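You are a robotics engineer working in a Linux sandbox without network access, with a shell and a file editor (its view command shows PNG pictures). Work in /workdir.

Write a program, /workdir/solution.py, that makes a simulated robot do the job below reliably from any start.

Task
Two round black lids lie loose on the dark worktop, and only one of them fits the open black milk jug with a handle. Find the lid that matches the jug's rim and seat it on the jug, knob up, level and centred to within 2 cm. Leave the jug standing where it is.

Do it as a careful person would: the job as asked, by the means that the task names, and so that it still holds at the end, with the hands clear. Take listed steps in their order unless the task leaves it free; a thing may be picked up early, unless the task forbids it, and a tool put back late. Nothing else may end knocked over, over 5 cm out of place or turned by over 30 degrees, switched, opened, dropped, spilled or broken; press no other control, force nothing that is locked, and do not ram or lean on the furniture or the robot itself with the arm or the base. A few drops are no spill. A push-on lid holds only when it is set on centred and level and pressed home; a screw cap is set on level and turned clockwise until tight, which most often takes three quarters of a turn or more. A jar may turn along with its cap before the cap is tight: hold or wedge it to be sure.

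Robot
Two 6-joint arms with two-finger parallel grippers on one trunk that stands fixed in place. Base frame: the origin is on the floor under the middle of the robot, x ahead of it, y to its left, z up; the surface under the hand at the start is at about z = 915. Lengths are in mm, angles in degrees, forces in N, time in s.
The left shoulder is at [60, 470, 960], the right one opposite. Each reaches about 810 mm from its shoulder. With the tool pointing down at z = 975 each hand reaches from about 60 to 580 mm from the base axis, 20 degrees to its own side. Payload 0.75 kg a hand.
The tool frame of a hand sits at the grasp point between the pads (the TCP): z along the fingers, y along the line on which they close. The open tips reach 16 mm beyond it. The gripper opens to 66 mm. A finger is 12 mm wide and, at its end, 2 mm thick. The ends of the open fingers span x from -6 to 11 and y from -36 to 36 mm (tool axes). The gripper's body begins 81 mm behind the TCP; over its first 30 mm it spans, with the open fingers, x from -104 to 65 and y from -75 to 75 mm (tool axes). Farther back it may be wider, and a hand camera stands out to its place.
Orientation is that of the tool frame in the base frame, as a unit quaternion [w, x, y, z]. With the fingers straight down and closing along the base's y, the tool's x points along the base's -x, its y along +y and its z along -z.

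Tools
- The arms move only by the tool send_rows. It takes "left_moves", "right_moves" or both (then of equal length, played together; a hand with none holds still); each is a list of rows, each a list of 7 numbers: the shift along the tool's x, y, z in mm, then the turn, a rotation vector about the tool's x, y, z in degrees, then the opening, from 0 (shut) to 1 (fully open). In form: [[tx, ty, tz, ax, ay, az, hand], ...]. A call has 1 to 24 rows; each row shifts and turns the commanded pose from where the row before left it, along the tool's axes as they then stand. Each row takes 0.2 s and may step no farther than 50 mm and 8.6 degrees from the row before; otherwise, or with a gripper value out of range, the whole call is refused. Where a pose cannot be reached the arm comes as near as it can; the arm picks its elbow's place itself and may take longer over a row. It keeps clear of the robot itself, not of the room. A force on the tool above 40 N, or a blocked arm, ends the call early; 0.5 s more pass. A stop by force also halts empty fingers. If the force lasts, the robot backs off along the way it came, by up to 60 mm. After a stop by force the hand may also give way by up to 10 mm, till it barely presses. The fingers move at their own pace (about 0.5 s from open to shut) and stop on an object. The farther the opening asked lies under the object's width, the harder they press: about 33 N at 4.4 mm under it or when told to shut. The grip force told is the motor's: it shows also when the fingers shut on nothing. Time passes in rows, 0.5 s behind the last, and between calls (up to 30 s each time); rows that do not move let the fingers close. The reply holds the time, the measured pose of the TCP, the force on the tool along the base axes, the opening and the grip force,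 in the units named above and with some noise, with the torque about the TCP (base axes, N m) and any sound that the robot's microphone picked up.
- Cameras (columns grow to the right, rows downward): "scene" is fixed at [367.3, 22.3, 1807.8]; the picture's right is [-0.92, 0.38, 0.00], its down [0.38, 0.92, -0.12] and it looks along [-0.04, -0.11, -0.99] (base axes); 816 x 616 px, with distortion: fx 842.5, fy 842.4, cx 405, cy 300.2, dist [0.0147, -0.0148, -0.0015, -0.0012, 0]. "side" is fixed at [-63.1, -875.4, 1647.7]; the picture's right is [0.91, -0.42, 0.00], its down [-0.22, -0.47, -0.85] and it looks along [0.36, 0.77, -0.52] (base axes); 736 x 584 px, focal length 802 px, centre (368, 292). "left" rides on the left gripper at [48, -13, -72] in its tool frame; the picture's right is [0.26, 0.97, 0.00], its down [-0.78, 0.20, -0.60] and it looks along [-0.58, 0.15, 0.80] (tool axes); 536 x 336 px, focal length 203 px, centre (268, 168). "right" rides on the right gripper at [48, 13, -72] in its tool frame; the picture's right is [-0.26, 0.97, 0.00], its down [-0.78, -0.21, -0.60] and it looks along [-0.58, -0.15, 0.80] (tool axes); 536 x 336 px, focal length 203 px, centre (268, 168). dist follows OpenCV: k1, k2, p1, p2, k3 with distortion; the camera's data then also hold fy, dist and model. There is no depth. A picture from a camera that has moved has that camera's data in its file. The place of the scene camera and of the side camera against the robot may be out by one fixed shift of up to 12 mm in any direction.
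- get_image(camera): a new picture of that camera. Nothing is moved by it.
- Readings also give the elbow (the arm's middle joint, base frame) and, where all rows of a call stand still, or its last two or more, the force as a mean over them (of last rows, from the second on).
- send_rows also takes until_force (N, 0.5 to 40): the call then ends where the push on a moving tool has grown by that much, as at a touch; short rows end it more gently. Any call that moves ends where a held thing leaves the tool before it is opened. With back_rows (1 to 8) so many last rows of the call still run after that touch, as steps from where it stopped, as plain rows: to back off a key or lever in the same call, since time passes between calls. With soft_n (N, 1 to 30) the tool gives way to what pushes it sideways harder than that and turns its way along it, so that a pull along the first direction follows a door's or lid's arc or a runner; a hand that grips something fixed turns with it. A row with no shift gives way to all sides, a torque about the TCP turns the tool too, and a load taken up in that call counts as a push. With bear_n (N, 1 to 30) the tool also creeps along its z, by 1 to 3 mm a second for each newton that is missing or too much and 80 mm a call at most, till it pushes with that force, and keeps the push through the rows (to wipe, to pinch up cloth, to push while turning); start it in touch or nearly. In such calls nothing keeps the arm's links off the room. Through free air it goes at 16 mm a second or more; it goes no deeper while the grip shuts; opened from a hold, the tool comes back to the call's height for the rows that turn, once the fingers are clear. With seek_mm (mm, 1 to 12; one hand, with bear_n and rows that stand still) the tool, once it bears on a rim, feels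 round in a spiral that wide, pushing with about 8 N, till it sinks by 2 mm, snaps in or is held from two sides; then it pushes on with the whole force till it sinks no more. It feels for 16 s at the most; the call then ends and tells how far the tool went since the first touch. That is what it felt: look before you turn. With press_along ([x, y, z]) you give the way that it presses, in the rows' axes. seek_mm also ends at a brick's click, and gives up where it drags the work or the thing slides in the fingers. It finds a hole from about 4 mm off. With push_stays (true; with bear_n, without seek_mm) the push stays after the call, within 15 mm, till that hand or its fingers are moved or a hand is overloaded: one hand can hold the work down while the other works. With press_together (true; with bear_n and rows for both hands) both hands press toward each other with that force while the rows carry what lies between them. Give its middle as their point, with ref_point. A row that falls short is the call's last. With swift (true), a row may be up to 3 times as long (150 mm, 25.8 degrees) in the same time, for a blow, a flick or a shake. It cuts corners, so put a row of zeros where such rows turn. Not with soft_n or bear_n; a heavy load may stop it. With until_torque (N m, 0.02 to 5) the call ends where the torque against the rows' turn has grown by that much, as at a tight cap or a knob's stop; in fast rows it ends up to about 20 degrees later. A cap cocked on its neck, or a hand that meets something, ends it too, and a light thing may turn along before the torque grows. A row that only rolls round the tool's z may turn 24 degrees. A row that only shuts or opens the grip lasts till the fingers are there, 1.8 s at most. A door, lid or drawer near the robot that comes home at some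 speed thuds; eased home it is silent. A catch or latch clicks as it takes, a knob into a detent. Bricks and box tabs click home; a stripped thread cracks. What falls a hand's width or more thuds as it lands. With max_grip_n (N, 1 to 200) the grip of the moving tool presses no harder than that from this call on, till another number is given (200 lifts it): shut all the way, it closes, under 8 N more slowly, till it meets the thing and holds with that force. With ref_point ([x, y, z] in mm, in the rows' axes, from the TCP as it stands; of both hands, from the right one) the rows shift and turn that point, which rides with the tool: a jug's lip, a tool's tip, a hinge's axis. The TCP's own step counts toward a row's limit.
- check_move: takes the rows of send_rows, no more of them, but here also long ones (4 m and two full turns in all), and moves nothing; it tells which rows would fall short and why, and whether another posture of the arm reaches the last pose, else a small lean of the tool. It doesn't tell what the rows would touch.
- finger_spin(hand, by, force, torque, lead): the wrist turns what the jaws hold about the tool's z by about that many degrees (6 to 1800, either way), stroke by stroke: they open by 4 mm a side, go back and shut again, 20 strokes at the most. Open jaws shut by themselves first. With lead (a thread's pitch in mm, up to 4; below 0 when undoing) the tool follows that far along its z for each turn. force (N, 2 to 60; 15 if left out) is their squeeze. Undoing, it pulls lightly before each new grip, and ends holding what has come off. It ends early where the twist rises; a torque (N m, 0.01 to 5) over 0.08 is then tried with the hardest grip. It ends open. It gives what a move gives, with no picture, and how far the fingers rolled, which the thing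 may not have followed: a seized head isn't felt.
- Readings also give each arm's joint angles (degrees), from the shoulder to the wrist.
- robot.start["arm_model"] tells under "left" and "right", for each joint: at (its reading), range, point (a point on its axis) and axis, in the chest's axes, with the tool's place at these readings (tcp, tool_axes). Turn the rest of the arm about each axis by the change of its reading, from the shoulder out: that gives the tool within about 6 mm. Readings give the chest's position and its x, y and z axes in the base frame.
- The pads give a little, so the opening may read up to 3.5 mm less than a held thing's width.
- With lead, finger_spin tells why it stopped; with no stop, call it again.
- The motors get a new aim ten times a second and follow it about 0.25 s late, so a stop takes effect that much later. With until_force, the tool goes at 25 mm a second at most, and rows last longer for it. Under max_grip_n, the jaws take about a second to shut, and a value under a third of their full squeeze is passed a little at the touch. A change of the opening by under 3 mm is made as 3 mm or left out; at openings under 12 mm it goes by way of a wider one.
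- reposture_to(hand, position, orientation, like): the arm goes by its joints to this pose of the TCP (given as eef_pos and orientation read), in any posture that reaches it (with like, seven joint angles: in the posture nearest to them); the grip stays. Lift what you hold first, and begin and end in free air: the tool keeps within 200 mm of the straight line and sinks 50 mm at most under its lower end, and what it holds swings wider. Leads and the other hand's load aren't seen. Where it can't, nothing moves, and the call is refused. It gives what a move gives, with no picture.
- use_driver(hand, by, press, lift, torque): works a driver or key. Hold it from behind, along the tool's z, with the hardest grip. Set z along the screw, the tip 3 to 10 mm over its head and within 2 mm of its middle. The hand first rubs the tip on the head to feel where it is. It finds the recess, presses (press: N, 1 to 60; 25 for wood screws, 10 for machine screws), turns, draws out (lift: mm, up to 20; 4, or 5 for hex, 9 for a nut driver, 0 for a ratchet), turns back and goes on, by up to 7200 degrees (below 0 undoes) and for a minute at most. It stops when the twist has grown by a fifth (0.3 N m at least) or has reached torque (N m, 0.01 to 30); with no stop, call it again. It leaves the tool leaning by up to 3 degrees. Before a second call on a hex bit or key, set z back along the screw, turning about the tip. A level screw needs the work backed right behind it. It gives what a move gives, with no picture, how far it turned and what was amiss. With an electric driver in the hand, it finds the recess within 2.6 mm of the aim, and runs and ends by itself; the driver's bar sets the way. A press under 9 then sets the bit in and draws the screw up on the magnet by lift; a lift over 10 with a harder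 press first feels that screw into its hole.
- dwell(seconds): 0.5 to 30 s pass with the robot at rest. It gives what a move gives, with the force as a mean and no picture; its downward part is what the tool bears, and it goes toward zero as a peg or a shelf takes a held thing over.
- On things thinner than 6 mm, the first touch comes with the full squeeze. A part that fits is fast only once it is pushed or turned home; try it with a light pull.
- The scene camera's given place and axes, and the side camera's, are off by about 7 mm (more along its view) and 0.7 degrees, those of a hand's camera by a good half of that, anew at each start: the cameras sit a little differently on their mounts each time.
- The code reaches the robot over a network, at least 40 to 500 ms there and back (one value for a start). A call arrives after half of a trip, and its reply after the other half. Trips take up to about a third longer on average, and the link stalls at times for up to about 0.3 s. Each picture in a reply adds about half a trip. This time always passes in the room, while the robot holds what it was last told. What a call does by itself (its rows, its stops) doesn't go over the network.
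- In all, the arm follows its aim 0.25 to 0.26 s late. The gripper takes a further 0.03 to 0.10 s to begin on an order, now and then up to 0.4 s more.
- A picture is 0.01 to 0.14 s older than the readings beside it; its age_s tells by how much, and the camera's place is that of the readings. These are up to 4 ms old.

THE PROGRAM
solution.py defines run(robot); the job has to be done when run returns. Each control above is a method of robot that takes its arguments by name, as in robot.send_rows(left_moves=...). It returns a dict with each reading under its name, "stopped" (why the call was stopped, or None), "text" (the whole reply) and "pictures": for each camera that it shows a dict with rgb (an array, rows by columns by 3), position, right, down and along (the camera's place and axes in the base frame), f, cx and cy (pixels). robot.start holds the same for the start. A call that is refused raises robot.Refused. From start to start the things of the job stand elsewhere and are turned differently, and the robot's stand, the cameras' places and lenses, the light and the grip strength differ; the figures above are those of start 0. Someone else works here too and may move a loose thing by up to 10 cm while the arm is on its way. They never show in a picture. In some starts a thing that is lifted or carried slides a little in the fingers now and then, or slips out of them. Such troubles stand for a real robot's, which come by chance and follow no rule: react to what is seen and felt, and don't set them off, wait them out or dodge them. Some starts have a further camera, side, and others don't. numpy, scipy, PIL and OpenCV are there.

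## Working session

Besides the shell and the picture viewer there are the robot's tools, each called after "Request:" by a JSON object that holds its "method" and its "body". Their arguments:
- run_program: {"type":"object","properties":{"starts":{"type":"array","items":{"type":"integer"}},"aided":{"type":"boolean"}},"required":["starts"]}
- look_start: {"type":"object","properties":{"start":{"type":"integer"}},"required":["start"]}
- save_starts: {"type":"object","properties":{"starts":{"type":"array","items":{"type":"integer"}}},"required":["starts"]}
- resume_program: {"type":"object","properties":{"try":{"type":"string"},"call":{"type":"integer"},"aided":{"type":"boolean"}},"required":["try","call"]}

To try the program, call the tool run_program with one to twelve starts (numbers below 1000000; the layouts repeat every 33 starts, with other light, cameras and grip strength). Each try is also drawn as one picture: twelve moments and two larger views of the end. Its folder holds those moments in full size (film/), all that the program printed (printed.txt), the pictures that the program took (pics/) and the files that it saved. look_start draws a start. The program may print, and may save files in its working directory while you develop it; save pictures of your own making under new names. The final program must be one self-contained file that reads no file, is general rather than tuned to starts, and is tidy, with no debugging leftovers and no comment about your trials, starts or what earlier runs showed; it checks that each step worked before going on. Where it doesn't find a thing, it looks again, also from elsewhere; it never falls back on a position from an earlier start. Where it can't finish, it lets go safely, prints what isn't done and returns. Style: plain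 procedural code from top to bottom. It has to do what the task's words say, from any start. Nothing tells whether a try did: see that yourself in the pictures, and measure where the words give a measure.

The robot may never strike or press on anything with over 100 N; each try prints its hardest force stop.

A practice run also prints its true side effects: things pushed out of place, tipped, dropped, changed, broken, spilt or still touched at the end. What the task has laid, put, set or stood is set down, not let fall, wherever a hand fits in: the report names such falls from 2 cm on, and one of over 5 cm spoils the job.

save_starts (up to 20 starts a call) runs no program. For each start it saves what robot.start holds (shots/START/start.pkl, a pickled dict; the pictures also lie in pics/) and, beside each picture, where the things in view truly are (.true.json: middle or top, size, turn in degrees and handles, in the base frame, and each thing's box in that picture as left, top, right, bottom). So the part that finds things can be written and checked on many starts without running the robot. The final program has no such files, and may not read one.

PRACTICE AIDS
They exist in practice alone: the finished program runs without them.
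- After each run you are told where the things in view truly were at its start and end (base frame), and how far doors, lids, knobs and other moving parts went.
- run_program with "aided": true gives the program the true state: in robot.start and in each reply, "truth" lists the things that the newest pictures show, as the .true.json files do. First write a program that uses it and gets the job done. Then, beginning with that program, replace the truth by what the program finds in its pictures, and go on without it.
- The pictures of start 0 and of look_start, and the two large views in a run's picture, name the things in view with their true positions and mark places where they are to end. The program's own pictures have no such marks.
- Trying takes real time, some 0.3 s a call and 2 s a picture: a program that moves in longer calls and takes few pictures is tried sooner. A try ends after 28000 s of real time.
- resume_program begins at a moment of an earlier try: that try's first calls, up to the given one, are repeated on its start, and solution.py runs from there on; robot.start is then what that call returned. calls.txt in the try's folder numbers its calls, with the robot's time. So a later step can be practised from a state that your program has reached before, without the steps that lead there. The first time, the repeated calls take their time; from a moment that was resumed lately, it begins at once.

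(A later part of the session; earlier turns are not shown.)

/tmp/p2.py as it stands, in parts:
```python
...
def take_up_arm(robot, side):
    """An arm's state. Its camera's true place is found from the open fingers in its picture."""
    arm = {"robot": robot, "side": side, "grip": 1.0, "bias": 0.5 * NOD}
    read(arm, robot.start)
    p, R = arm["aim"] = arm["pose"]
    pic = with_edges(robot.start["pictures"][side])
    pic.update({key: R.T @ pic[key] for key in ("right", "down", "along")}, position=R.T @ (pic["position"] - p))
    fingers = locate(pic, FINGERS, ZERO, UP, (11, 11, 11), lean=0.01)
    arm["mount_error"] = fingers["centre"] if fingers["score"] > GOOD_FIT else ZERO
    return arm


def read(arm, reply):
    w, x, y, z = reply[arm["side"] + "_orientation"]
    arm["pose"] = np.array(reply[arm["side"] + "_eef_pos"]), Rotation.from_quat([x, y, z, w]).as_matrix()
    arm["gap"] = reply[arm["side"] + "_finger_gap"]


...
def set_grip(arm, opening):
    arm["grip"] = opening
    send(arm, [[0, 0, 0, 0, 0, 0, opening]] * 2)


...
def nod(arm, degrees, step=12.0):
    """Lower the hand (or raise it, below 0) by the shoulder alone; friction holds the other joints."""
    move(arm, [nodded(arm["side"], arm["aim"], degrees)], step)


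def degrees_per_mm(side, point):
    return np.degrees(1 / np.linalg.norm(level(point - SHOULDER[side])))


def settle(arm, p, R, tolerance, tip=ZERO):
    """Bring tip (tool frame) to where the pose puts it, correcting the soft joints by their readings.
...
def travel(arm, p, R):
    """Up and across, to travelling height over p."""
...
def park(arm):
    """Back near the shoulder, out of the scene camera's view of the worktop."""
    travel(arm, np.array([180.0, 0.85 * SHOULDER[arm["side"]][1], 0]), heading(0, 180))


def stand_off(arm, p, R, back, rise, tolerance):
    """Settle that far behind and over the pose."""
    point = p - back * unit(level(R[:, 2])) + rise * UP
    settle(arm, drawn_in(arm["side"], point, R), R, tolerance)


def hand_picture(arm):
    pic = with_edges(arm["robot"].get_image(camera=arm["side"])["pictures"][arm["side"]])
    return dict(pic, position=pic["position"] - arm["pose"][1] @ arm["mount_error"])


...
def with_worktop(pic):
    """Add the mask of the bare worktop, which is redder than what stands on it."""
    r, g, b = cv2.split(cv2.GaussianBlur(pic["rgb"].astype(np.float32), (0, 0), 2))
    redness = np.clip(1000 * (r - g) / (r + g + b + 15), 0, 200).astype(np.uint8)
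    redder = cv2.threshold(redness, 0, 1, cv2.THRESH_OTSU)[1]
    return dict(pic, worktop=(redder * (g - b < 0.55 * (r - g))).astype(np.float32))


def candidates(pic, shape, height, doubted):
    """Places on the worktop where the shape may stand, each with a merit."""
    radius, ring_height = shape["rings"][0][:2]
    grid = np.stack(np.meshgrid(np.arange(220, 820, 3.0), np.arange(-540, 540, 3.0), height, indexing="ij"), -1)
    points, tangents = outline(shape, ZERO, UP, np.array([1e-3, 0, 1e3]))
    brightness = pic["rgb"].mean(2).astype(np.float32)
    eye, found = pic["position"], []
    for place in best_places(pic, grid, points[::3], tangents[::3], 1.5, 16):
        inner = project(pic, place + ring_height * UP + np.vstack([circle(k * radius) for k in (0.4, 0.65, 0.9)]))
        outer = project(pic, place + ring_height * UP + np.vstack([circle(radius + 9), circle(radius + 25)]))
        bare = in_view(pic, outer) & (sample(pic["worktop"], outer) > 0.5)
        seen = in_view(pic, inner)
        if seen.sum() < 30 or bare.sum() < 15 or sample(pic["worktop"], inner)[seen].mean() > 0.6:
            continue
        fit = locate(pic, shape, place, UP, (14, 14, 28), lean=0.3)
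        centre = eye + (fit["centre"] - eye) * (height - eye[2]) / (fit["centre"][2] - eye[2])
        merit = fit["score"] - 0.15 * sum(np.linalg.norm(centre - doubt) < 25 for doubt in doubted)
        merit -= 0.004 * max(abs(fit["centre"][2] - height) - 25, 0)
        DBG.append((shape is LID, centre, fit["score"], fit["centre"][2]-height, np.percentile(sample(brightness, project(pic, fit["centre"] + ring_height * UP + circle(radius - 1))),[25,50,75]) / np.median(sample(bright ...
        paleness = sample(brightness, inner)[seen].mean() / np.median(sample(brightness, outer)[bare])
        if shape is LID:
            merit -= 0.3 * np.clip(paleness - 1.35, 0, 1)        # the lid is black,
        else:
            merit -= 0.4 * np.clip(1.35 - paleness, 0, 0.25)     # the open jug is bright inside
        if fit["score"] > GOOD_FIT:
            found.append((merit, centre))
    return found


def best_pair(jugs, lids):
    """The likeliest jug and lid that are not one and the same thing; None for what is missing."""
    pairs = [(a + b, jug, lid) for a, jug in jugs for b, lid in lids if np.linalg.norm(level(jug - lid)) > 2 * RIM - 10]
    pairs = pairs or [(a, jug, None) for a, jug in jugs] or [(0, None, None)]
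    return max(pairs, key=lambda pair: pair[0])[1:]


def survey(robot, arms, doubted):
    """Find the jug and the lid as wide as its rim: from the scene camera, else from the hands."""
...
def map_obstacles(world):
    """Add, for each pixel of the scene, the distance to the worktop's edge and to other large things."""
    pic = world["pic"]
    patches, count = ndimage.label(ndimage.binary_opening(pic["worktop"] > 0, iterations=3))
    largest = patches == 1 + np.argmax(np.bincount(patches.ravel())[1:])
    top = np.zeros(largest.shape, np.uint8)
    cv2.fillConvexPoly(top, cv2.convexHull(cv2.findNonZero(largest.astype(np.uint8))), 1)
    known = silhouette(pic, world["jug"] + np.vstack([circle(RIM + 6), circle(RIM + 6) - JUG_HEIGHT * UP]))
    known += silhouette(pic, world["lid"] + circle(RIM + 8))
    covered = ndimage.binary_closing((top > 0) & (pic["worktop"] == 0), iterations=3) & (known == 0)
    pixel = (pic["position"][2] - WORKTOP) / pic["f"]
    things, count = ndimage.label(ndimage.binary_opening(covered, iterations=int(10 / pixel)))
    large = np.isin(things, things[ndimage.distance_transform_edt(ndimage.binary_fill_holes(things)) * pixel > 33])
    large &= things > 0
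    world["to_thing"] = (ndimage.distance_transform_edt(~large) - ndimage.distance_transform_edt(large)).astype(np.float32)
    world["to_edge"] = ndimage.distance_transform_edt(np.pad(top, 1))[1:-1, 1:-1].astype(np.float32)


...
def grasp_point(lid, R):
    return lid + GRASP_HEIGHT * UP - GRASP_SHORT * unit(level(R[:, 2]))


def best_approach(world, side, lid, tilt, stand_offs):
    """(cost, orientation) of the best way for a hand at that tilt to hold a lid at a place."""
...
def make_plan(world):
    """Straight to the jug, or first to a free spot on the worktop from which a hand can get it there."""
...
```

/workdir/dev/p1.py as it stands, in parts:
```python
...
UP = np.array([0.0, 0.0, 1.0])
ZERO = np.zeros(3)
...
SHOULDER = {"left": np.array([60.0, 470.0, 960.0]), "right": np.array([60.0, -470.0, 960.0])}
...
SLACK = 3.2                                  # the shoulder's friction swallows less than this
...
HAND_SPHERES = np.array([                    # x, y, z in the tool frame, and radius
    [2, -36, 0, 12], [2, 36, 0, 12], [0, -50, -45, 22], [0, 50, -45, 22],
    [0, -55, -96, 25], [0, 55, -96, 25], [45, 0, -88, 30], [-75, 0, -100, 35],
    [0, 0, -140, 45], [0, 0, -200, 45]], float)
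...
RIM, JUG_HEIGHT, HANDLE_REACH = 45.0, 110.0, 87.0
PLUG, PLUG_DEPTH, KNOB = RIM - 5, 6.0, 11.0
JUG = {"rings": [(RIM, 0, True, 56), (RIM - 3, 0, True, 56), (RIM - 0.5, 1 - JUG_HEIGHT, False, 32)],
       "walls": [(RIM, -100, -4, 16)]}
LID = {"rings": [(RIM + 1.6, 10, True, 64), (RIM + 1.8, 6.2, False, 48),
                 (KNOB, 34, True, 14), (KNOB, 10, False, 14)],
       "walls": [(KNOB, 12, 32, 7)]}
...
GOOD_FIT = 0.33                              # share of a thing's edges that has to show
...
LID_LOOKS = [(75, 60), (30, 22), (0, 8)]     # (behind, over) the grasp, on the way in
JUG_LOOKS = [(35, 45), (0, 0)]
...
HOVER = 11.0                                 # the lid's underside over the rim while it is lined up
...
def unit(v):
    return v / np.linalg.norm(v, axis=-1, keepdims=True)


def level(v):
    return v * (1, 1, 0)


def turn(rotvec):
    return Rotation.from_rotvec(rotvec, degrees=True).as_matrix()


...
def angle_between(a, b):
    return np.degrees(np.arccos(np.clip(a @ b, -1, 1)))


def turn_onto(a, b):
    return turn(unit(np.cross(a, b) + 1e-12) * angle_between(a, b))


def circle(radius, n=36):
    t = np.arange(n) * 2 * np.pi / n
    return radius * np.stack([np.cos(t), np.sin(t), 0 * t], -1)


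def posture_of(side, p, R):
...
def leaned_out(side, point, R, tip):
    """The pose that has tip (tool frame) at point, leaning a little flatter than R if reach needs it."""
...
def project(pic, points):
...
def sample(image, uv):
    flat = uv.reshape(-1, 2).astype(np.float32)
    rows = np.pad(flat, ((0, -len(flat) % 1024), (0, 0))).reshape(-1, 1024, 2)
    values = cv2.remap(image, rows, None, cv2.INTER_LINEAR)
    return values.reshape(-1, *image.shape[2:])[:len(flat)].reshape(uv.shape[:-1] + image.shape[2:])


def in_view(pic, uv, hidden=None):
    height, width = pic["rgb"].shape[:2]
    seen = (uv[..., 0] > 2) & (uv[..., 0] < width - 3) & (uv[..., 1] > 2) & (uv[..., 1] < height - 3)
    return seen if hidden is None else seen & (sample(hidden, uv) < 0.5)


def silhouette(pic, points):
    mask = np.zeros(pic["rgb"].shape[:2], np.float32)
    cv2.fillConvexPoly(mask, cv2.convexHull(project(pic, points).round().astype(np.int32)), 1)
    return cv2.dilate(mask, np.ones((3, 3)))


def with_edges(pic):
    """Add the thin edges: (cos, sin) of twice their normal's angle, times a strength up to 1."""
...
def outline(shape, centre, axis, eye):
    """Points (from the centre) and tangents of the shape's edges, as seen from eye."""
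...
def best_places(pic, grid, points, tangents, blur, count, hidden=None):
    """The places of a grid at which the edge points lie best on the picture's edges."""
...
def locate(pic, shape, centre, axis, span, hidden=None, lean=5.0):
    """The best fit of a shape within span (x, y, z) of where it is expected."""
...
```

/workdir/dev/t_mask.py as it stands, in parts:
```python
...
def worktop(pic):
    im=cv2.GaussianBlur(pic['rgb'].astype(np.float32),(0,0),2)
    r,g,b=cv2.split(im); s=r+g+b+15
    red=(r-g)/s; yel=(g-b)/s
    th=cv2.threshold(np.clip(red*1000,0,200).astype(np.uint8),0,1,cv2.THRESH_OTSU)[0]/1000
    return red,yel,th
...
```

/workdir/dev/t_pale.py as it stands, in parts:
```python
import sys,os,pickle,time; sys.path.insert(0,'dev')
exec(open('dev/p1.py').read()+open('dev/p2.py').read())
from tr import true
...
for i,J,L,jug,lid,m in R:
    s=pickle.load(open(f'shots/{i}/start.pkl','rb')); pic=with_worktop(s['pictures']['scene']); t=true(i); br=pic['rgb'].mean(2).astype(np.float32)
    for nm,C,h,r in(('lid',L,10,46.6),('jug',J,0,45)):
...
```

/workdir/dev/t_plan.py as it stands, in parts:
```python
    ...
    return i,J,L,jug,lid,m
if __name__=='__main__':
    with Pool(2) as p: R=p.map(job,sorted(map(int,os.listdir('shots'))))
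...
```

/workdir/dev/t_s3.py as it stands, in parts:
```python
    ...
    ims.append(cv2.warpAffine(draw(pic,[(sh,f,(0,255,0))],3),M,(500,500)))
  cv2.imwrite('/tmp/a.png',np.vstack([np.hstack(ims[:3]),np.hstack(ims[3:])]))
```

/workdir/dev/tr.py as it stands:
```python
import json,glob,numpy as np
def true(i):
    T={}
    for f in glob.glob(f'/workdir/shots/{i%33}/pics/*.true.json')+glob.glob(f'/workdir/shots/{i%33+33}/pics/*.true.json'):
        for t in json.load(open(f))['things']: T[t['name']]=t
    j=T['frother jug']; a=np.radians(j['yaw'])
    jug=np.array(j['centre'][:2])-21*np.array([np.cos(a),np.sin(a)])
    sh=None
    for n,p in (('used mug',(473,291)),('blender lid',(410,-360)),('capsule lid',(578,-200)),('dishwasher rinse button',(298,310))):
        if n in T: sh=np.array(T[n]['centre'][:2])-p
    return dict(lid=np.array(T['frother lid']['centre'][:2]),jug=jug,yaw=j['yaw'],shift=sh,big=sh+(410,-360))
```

```bash
cd /workdir; python3 - <<'E'
s=open('dev/p2.py').read()
a=s.index("def candidates"); b=s.index("def best_pair")
s=s[:a]+'''def candidates(pic, shape, height, doubted):
    """Places where the shape may stand at that height, each with a merit."""
    radius, ring_height = shape["rings"][0][:2]
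    grid = np.stack(np.meshgrid(np.arange(220, 820, 3.0), np.arange(-540, 540, 3.0), height, indexing="ij"), -1)
    points, tangents = outline(shape, ZERO, UP, np.array([1e-3, 0, 1e3]))
    eye, brightness, found = pic["position"], pic["rgb"].mean(2).astype(np.float32), []
    for place in best_places(pic, grid, points[::3], tangents[::3], 1.5, 16):
        inner = project(pic, place + ring_height * UP + np.vstack([circle(k * radius) for k in (0.4, 0.65, 0.9)]))
        outer = project(pic, place + ring_height * UP + np.vstack([circle(radius + 9), circle(radius + 25)]))
        seen, bare = in_view(pic, inner), in_view(pic, outer) & (sample(pic["worktop"], outer) > 0.5)
        if seen.sum() < 30 or bare.sum() < 15 or sample(pic["worktop"], inner)[seen].mean() > 0.6:
            continue
        fit = locate(pic, shape, place, UP, (14, 14, 28), lean=0.3)
        ground = np.median(sample(brightness, outer)[bare])
        pale_inside = sample(brightness, inner)[seen].mean() / ground
        pale_edge = np.median(sample(brightness, project(pic, fit["centre"] + ring_height * UP + circle(radius - 1)))) / ground
        merit = fit["score"] - 0.004 * max(abs(fit["centre"][2] - height) - 25, 0)   # of the right size
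        merit -= 0.3 * np.clip(pale_edge - 1.7, 0, 1)                                # black at the edge
        if shape is LID:
            merit -= 0.3 * np.clip(pale_inside - 1.35, 0, 1)                         # black all over
        else:
            merit -= 0.4 * np.clip(1.35 - pale_inside, 0, 0.25)                      # bright inside
        if merit > GOOD_FIT:
            centre = eye + (fit["centre"] - eye) * (height - eye[2]) / (fit["centre"][2] - eye[2])
            found.append((merit - 0.15 * sum(np.linalg.norm(centre - doubt) < 40 for doubt in doubted), centre))
    return found


'''+s[b:]
open('dev/p2.py','w').write(s)
E
cat > dev/p3.py <<'E'
# ---------------------------------------------------------------- the steps of the job

def inspect_jug(arms, world, doubted):
    """Measure the rim with a hand's camera, and correct the scene camera's place by it."""
    seat = world["jug"] - PLUG_DEPTH * UP
    side = min(SHOULDER, key=lambda side: np.linalg.norm(seat - SHOULDER[side]))
    toward = unit(level(seat - SHOULDER[side]))
    cost, R = best_approach(world, side, seat - 45 * toward + 55 * UP, 55, [(0, 0)])
    if R is None:
        cost, R = best_approach(world, side, seat - 90 * toward + 55 * UP, 55, [(0, 0)])
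    if R is None:
        raise RuntimeError("the jug is out of reach")
    arm = arms[side]
    travel(arm, seat - 60 * toward, R)
    stand_off(arm, grasp_point(seat, R), R, 60, 60, 6)
    rim = locate(hand_picture(arm), JUG, world["jug"], UP, (45, 45, 25))
    if rim["score"] < GOOD_FIT:
        doubted.append(world["jug"])
        raise RuntimeError("the jug is not where the scene camera saw it")
    p = arm["pose"][0]
    shift = level(p + turn_onto(rim["axis"], UP) @ (rim["centre"] - p) - world["jug"])
    world.update(pic=dict(world["pic"], position=world["pic"]["position"] + shift),
                 jug=world["jug"] + shift, lid=world["lid"] + shift)


def holds_knob(arm):
    return arm["grip"] == 0 and abs(arm["gap"] - 2 * KNOB) < 5


def pick(arm, centre, R, doubted):
    """Close in on the lid by the hand's camera and grip its knob."""
    side, lid = arm["side"], {"centre": centre, "axis": UP}
    p = grasp_point(centre, R)
    travel(arm, p - LID_LOOKS[0][0] * unit(level(R[:, 2])), R)
    grasp_R = R
    for (back, rise), span in zip(LID_LOOKS, ((45, 45, 25), (14, 14, 14), (8, 8, 8))):
        stand_off(arm, p, grasp_R, back, rise, 1.5 + back / 20)
        lid = locate(hand_picture(arm), LID, lid["centre"], lid["axis"], span)
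        if lid["score"] < GOOD_FIT or angle_between(lid["axis"], UP) > 15:
            doubted.append(centre)
            raise RuntimeError("the lid is not where it was seen")
        true_up = turn_onto(UP, lid["axis"])
        p, grasp_R = leaned_out(side, lid["centre"] + true_up @ grasp_point(ZERO, R), true_up @ R, ZERO)
    settle(arm, p, grasp_R, 1.5)
    p, R = arm["pose"]
    arm["held"] = R.T @ (lid["centre"] - p) * (1, 0, 1), R.T @ lid["axis"]
    arm["taken_from"] = arm["pose"]
    set_grip(arm, 0.0)
    if not holds_knob(arm):
        raise RuntimeError(f"the fingers shut to {arm['gap']} mm, not on the knob")


def see_held_lid(arm, pic, span=8):
    """Where the lid is in the fingers, which it may have slid in."""
    p, R = arm["pose"]
    centre, axis = p + R @ arm["held"][0], R @ arm["held"][1]
    lid = locate(pic, LID, centre, axis, (span,) * 3)
    if lid["score"] < GOOD_FIT + 0.05:
        swung = [turn(degrees * R[:, 1]) for degrees in (-24, -12, 0, 12, 24)]
        lid = max([lid] + [locate(pic, LID, p + S @ (centre - p), S @ axis, (15, 15, 15), lean=10) for S in swung],
                  key=lambda fit: fit["score"])
    if lid["score"] < GOOD_FIT:
        raise RuntimeError("the lid is not to be seen in the fingers")
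    arm["held"] = R.T @ (lid["centre"] - p), R.T @ lid["axis"]
    return lid


def see_lid_and_rim(arm, rim, span):
    if not holds_knob(arm):
        raise RuntimeError("the lid has left the fingers")
    pic = hand_picture(arm)
    lid = see_held_lid(arm, pic)
    body = np.vstack([circle(RIM + 3) + 10 * UP, circle(RIM + 3) + 5 * UP, circle(PLUG + 1), circle(KNOB) + 34 * UP])
    hidden = silhouette(pic, lid["centre"] + body @ turn_onto(UP, lid["axis"]).T)
    rim = locate(pic, JUG, rim["centre"], rim["axis"], span, hidden)
    if rim["score"] < GOOD_FIT or angle_between(rim["axis"], UP) > 12:
        raise RuntimeError("the jug's rim is not where it was seen")
    return lid, rim


def carry(arm, target, R, back):
    """Lift the lid, check that it came along, and take it over to the target."""
    nod(arm, -SLACK - 2)
    if not holds_knob(arm):
        raise RuntimeError("the lid has left the fingers")
    see_held_lid(arm, hand_picture(arm))
    travel(arm, target - back * unit(level(R[:, 2])), R)


def set_down(arm, p, R):
    """Lower the lid onto the worktop till the hand stops following, and let go."""
    travel(arm, p, R)
    stand_off(arm, p, R, 0, 15, 3)
    for _ in range(8):
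        height = arm["pose"][0][2]
        nod(arm, 6 * degrees_per_mm(arm["side"], p), 6.0)
        if height - arm["pose"][0][2] < 2 and height < p[2] + 10:
            break
    set_grip(arm, 1.0)


def descent(side, point, rim):
    """How a point moves for each mm that the shoulder lowers it, in the hand's picture."""
    across = np.cross(UP, point - SHOULDER[side])
    way = turn_onto(UP, rim["axis"]) @ np.cross(across, point - SHOULDER[side])
    return way / -(way @ rim["axis"])


def line_up(arm, lid, rim):
    """Hover with the lid level and so placed that lowering it by the shoulder takes it into the rim."""
    side = arm["side"]
    for _ in range(8):
        over = rim["centre"] - HOVER * descent(side, rim["centre"], rim)
        R = turn_onto(lid["axis"], rim["axis"]) @ arm["pose"][1]
        settle(arm, *leaned_out(side, over, R, arm["held"][0]), 0.6, arm["held"][0])
        lid, rim = see_lid_and_rim(arm, rim, (7, 7, 7))
        height = (lid["centre"] - rim["centre"]) @ rim["axis"]
        miss = np.linalg.norm(lid["centre"] + height * descent(side, lid["centre"], rim) - rim["centre"])
        if miss < 0.9 and height < HOVER + 5 and angle_between(lid["axis"], rim["axis"]) < 5:
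            break
    return lid, rim


def plug_depth(lid, rim):
    """How far the highest point of the plug's lower edge is under the rim."""
    return (rim["centre"] - lid["centre"]) @ rim["axis"] - PLUG * np.sin(np.radians(angle_between(lid["axis"], rim["axis"])))


def seat(arm, jug, R):
    """Put the held lid into the rim, lifting it again whenever it lands on the edge."""
    side = arm["side"]
    p = grasp_point(jug - PLUG_DEPTH * UP, R)
    stand_off(arm, p, R, *JUG_LOOKS[0], 3)
    p, R = arm["pose"]
    lid, rim = see_lid_and_rim(arm, {"centre": jug, "axis": R @ arm["held"][1]}, (40, 40, 20))
    for _ in range(8):
        lid, rim = line_up(arm, lid, rim)
        drop = (lid["centre"] - rim["centre"]) @ rim["axis"] + PLUG_DEPTH + 3
        nod(arm, drop * degrees_per_mm(side, arm["pose"][0]), 4.0)
        lid = see_held_lid(arm, hand_picture(arm))
        if plug_depth(lid, rim) < 0.5:
            continue
        set_grip(arm, 1.0)
        lid = see_held_lid(arm, hand_picture(arm))
        if plug_depth(lid, rim) > 2.5:
            return
        set_grip(arm, 0.0)
    raise RuntimeError("the lid does not go into the rim")


def let_go(arm):
    """Put a held lid back where it was taken, and open the hand."""
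    if holds_knob(arm):
        set_down(arm, *arm["taken_from"])
    elif arm["grip"] < 1:
        set_grip(arm, 1.0)


def attempt(robot, arms, doubted):
    """One go from a new look at the worktop. Tells whether the lid is then on the jug."""
    world = survey(robot, arms, doubted)
    on_jug = world["lid"] is None
    if on_jug:                               # not on the worktop: it may lie on the jug, unchecked
        world["lid"] = world["jug"] - PLUG_DEPTH * UP
    map_obstacles(world)
    if not on_jug:
        inspect_jug(arms, world, doubted)
    plan = make_plan(world)
    arm = arms[plan["side"]]
    for other in arms.values():
        if other is not arm:
            park(other)
    pick(arm, world["lid"], plan["pick_R"], doubted)
    if plan["relay"]:
        carry(arm, plan["target"], plan["put_R"], 0)
        set_down(arm, grasp_point(plan["target"], plan["put_R"]), plan["put_R"])
        print(f"The {plan['side']} hand set the lid down at {plan['target'][:2].round()}, in better reach.")
        return False
    carry(arm, plan["target"], plan["put_R"], JUG_LOOKS[0][0])
    seat(arm, world["jug"], plan["put_R"])
    return True


def clear_hands(arms):
    for arm in arms.values():
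        for _ in range(3):
            try:
                let_go(arm)
                park(arm)
                break
            except (RuntimeError, arm["robot"].Refused) as trouble:
                print(f"While clearing the hands, {trouble}.")


def run(robot):
    arms = {side: take_up_arm(robot, side) for side in SHOULDER}
    doubted, done = [], False
    clear_hands(arms)
    for _ in range(8):
        try:
            done = attempt(robot, arms, doubted)
        except (RuntimeError, robot.Refused) as trouble:
            print(f"Looking again, as {trouble}.")
        clear_hands(arms)
        if done:
            print("The lid is seated on the jug.")
            return
    print("Not done: the lid is not seated on the jug.")
E
cat > dev/t_plan2.py <<'E'
import sys,os,pickle,time; sys.path.insert(0,'dev')
exec(open('dev/p1.py').read()+open('dev/p2.py').read())
from tr import true
from multiprocessing import Pool
def boxd(c,lo,hi): return np.linalg.norm(np.maximum(np.maximum(lo-c,c-hi),0),axis=-1)
def clear(t,lid,R,offs):
    p=grasp_point(lid,R); path=np.array([p-b*unit(level(R[:,2]))+r*UP for b,r in offs]); c=path[:,None]+HAND_SPHERES[:,:3]@R.T; r=HAND_SPHERES[:,3]
    sh=np.r_[t['shift'],0]
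    head=(boxd(c,sh+[524,-260,915],sh+[830,-140,1147])-r).min(); tray=(boxd(c,sh+[490,-260,915],sh+[830,-140,945])-r).min()
    def cyl(xy,R_,top): return (np.hypot(np.maximum(np.linalg.norm(c[...,:2]-xy,axis=-1)-R_,0),np.maximum(c[...,2]-top,0))-r).min()
    a=np.radians(t['yaw'])
    return [round(min(v,99)) for v in (head,tray,cyl(t['jug'],45,1025),cyl(t['jug']+72*np.array([np.cos(a),np.sin(a)]),15,1015),cyl(t['big'],74,940))]
def job(i):
    s=pickle.load(open(f'shots/{i}/start.pkl','rb')); pic=with_worktop(with_edges(s['pictures']['scene']))
    jug,lid=best_pair(candidates(pic,JUG,1025.,[]),candidates(pic,LID,915.,[])); t=true(i)
    if lid is None: return f'{i} no lid',pic['rgb'][:277,:367]*0
    sh=np.r_[t['jug'],1025]-jug; w=dict(pic=dict(pic,position=pic['position']+sh),jug=jug+sh,lid=lid+sh)
    t0=time.time(); map_obstacles(w); p=make_plan(w); dt=time.time()-t0; side=p['side']
    def desc(x,R):
        q=posture_of(side,grasp_point(x,R),R); return f"sw {(np.degrees(np.arctan2(R[1,2],R[0,2]))-np.degrees(np.arctan2(*(x-SHOULDER[side])[1::-1]))):.0f} el {q[2]:.0f} q5 {angle_between(turn(q[3:])[:,2],UP):.0f}"
    out=f"{i} err {np.linalg.norm(w['lid'][:2]-t['lid']):.0f} {side} t {180-angle_between(p['pick_R'][:,2],UP):.0f} cost {p['cost']:.1f} {'RELAY'+str(p['target'][:2]) if p['relay'] else ''} pick {desc(w['lid'],p['pick_R'])} {clear(t,w['lid'],p['pick_R'],LID_LOOKS)} put {desc(p['target'],p['put_R'])} {clear(t,p['target'],p['put_R'],JUG_LOOKS)} {dt:.1f}s"
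    im=(255*(pic['rgb'][:,:,::-1]/255.)**.6).astype(np.uint8).copy(); m=w['to_thing']<0; im[m]=im[m]*.5+np.array([0,0,120]); m=w['to_edge']==0; im[m]=im[m]*.5
    for x,R,col in((w['lid'],p['pick_R'],(0,255,0)),(p['target'],p['put_R'],(255,255,0))):
        c=grasp_point(x,R)+HAND_SPHERES[:,:3]@R.T
        for k,(u,v) in enumerate(project(w['pic'],c)): cv2.circle(im,(int(u),int(v)),int(HAND_SPHERES[k,3]*pic['f']/np.linalg.norm(c[k]-pic['position'])),col,2)
    im=cv2.resize(im,(367,277),interpolation=cv2.INTER_AREA); cv2.putText(im,f'{i}',(5,20),0,.6,(0,255,255),2)
    return out,im
if __name__=='__main__':
    with Pool(2) as p: R=p.map(job,list(range(33))+[35,37])
    for o,_ in R: print(o)
    ims=[r[1] for r in R]
    cv2.imwrite('/tmp/a.png',np.vstack([np.hstack(ims[k:k+5]) for k in range(0,35,5)]))
E
OMP_NUM_THREADS=1 python3 dev/t_plan2.py
```

```text
0 err 6 right t 55 cost 1.6  pick sw -24 el 121 q5 30 [99, 99, 99, 99, 56] put sw -32 el 60 q5 48 [49, 99, 8, 47, 99] 0.2s
1 err 0 right t 55 cost 0.4  pick sw -16 el 77 q5 20 [-9, 12, 99, 78, 99] put sw 0 el 31 q5 40 [99, 99, 8, 27, 99] 0.2s
2 err 2 right t 55 cost 2.4  pick sw -40 el 109 q5 46 [99, 99, 99, 99, 48] put sw -8 el 52 q5 32 [29, 99, 8, 26, 99] 0.2s
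3 err 1 right t 61 cost 2.0  pick sw -16 el 85 q5 20 [99, 99, 80, 99, 99] put sw -0 el 24 q5 35 [99, 99, 8, 47, 99] 0.2s
4 err 3 right t 55 cost 5.2  pick sw -40 el 85 q5 45 [99, 77, 99, 99, 75] put sw -8 el 50 q5 33 [99, 99, 8, 60, 99] 0.5s
5 err 5 right t 58 cost 1.3  pick sw -16 el 99 q5 20 [99, 99, 99, 99, 50] put sw 0 el 24 q5 39 [99, 99, 8, 14, 99] 0.2s
6 err 4 left t 61 cost 2.7  pick sw 0 el 21 q5 26 [91, 57, 67, 99, 85] put sw 16 el 74 q5 25 [99, 99, 8, 62, 99] 0.2s
7 err 0 left t 55 cost 0.0  pick sw 8 el 47 q5 23 [99, 99, 64, 41, 99] put sw 0 el 88 q5 18 [99, 99, 8, 38, 99] 0.2s
8 err 2 right t 55 cost 0.1  pick sw -16 el 102 q5 19 [99, 83, 83, 99, 99] put sw 0 el 64 q5 26 [99, 99, 8, 30, 99] 0.2s
9 err 1 right t 55 cost 0.7  pick sw -16 el 125 q5 22 [99, 99, 99, 99, 84] put sw -8 el 33 q5 40 [79, 99, 8, 21, 99] 0.2s
10 err 0 left t 55 cost 0.2  pick sw 8 el 31 q5 31 [99, 72, 64, 99, 99] put sw 8 el 82 q5 22 [99, 99, 8, 29, 99] 0.2s
11 err 1 right t 55 cost 0.1  pick sw -16 el 110 q5 19 [99, 99, 99, 77, 97] put sw -0 el 61 q5 27 [99, 99, 8, 22, 99] 0.2s
12 err 8 left t 55 cost 0.8  pick sw -8 el 54 q5 21 [99, 99, 99, 99, 99] put sw 16 el 86 q5 27 [99, 99, 8, 54, 99] 0.2s
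13 err 2 right t 55 cost 0.2  pick sw -16 el 107 q5 19 [99, 87, 97, 99, 86] put sw 0 el 63 q5 26 [99, 99, 8, 25, 99] 0.2s
14 err 5 left t 55 cost 1.5  pick sw 24 el 22 q5 44 [99, 79, 56, 99, 99] put sw 8 el 52 q5 32 [99, 99, 8, 35, 99] 0.2s
15 err 3 left t 55 cost 0.1  pick sw -16 el 79 q5 20 [99, 99, 89, 99, 99] put sw 0 el 57 q5 28 [99, 99, 8, 33, 99] 0.2s
16 err 4 right t 55 cost 0.2  pick sw -16 el 114 q5 20 [99, 74, 99, 99, 76] put sw 0 el 28 q5 41 [99, 99, 8, 28, 99] 0.2s
17 err 4 right t 55 cost 0.5  pick sw 16 el 124 q5 22 [99, 99, 99, 99, 49] put sw -8 el 45 q5 35 [99, 99, 8, 52, 99] 0.2s
18 err 4 right t 61 cost 2.8  pick sw -8 el 113 q5 18 [99, 99, 99, 99, 47] put sw 0 el 19 q5 37 [99, 99, 8, 13, 99] 0.1s
19 err 5 right t 61 cost 5.6  pick sw -24 el 114 q5 33 [99, 99, 99, 99, 39] put sw -16 el 20 q5 42 [49, 99, 8, 25, 99] 2.9s
20 err 4 left t 55 cost 0.2  pick sw -0 el 54 q5 18 [99, 99, 73, 99, 99] put sw -0 el 26 q5 42 [99, 99, 8, 34, 99] 0.1s
21 err 2 right t 55 cost 3.0  pick sw -16 el 81 q5 20 [28, 23, 52, 99, 99] put sw -16 el 42 q5 40 [99, 99, 8, 25, 99] 1.2s
22 err 6 right t 55 cost 3.3  pick sw -16 el 116 q5 20 [99, 99, 99, 99, 99] put sw -8 el 37 q5 38 [64, 99, 8, 53, 99] 0.1s
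23 err 4 right t 55 cost 1.7  pick sw -16 el 98 q5 19 [99, 99, 99, 99, 99] put sw -8 el 28 q5 42 [11, 99, 8, 32, 99] 0.2s
24 err 1 left t 55 cost 0.0  pick sw 0 el 57 q5 17 [99, 99, 78, 99, 99] put sw -0 el 32 q5 39 [99, 99, 8, 28, 99] 0.2s
25 err 0 right t 55 cost 0.1  pick sw -16 el 108 q5 19 [99, 94, 99, 99, 39] put sw -0 el 60 q5 27 [99, 99, 8, 47, 99] 0.1s
26 err 3 right t 55 cost 0.1  pick sw -16 el 102 q5 19 [99, 99, 99, 99, 86] put sw 0 el 46 q5 33 [99, 99, 8, 30, 99] 0.2s
27 err 1 right t 55 cost 3.5  pick sw -24 el 108 q5 28 [99, 99, 99, 99, 32] put sw 0 el 54 q5 29 [99, 99, 8, 28, 99] 1.6s
28 err 2 left t 55 cost 0.3  pick sw 8 el 26 q5 33 [81, 48, 51, 70, 78] put sw 8 el 95 q5 19 [99, 99, 8, 62, 99] 0.2s
29 err 1 left t 55 cost 0.8  pick sw -0 el 49 q5 21 [99, 90, 99, 99, 99] put sw 32 el 34 q5 54 [99, 99, 8, 25, 99] 0.2s
30 err 3 left t 55 cost 0.8  pick sw 24 el 25 q5 43 [99, 99, 57, 39, 99] put sw 8 el 77 q5 23 [99, 99, 8, 39, 99] 0.2s
31 err 4 right t 55 cost 0.2  pick sw -16 el 97 q5 19 [99, 99, 99, 99, 99] put sw -8 el 37 q5 38 [99, 99, 8, 28, 99] 0.2s
32 err 2 right t 55 cost 0.1  pick sw -16 el 93 q5 19 [99, 99, 83, 99, 99] put sw 0 el 38 q5 37 [99, 99, 8, 25, 99] 0.2s
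35 err 2 right t 55 cost 2.4  pick sw -16 el 118 q5 21 [99, 99, 99, 99, 38] put sw -32 el 37 q5 53 [50, 99, 8, 33, 99] 0.2s
37 err 1 right t 55 cost 0.4  pick sw -16 el 96 q5 19 [99, 76, 99, 99, 57] put sw 0 el 51 q5 31 [99, 99, 8, 56, 99] 0.2s
```

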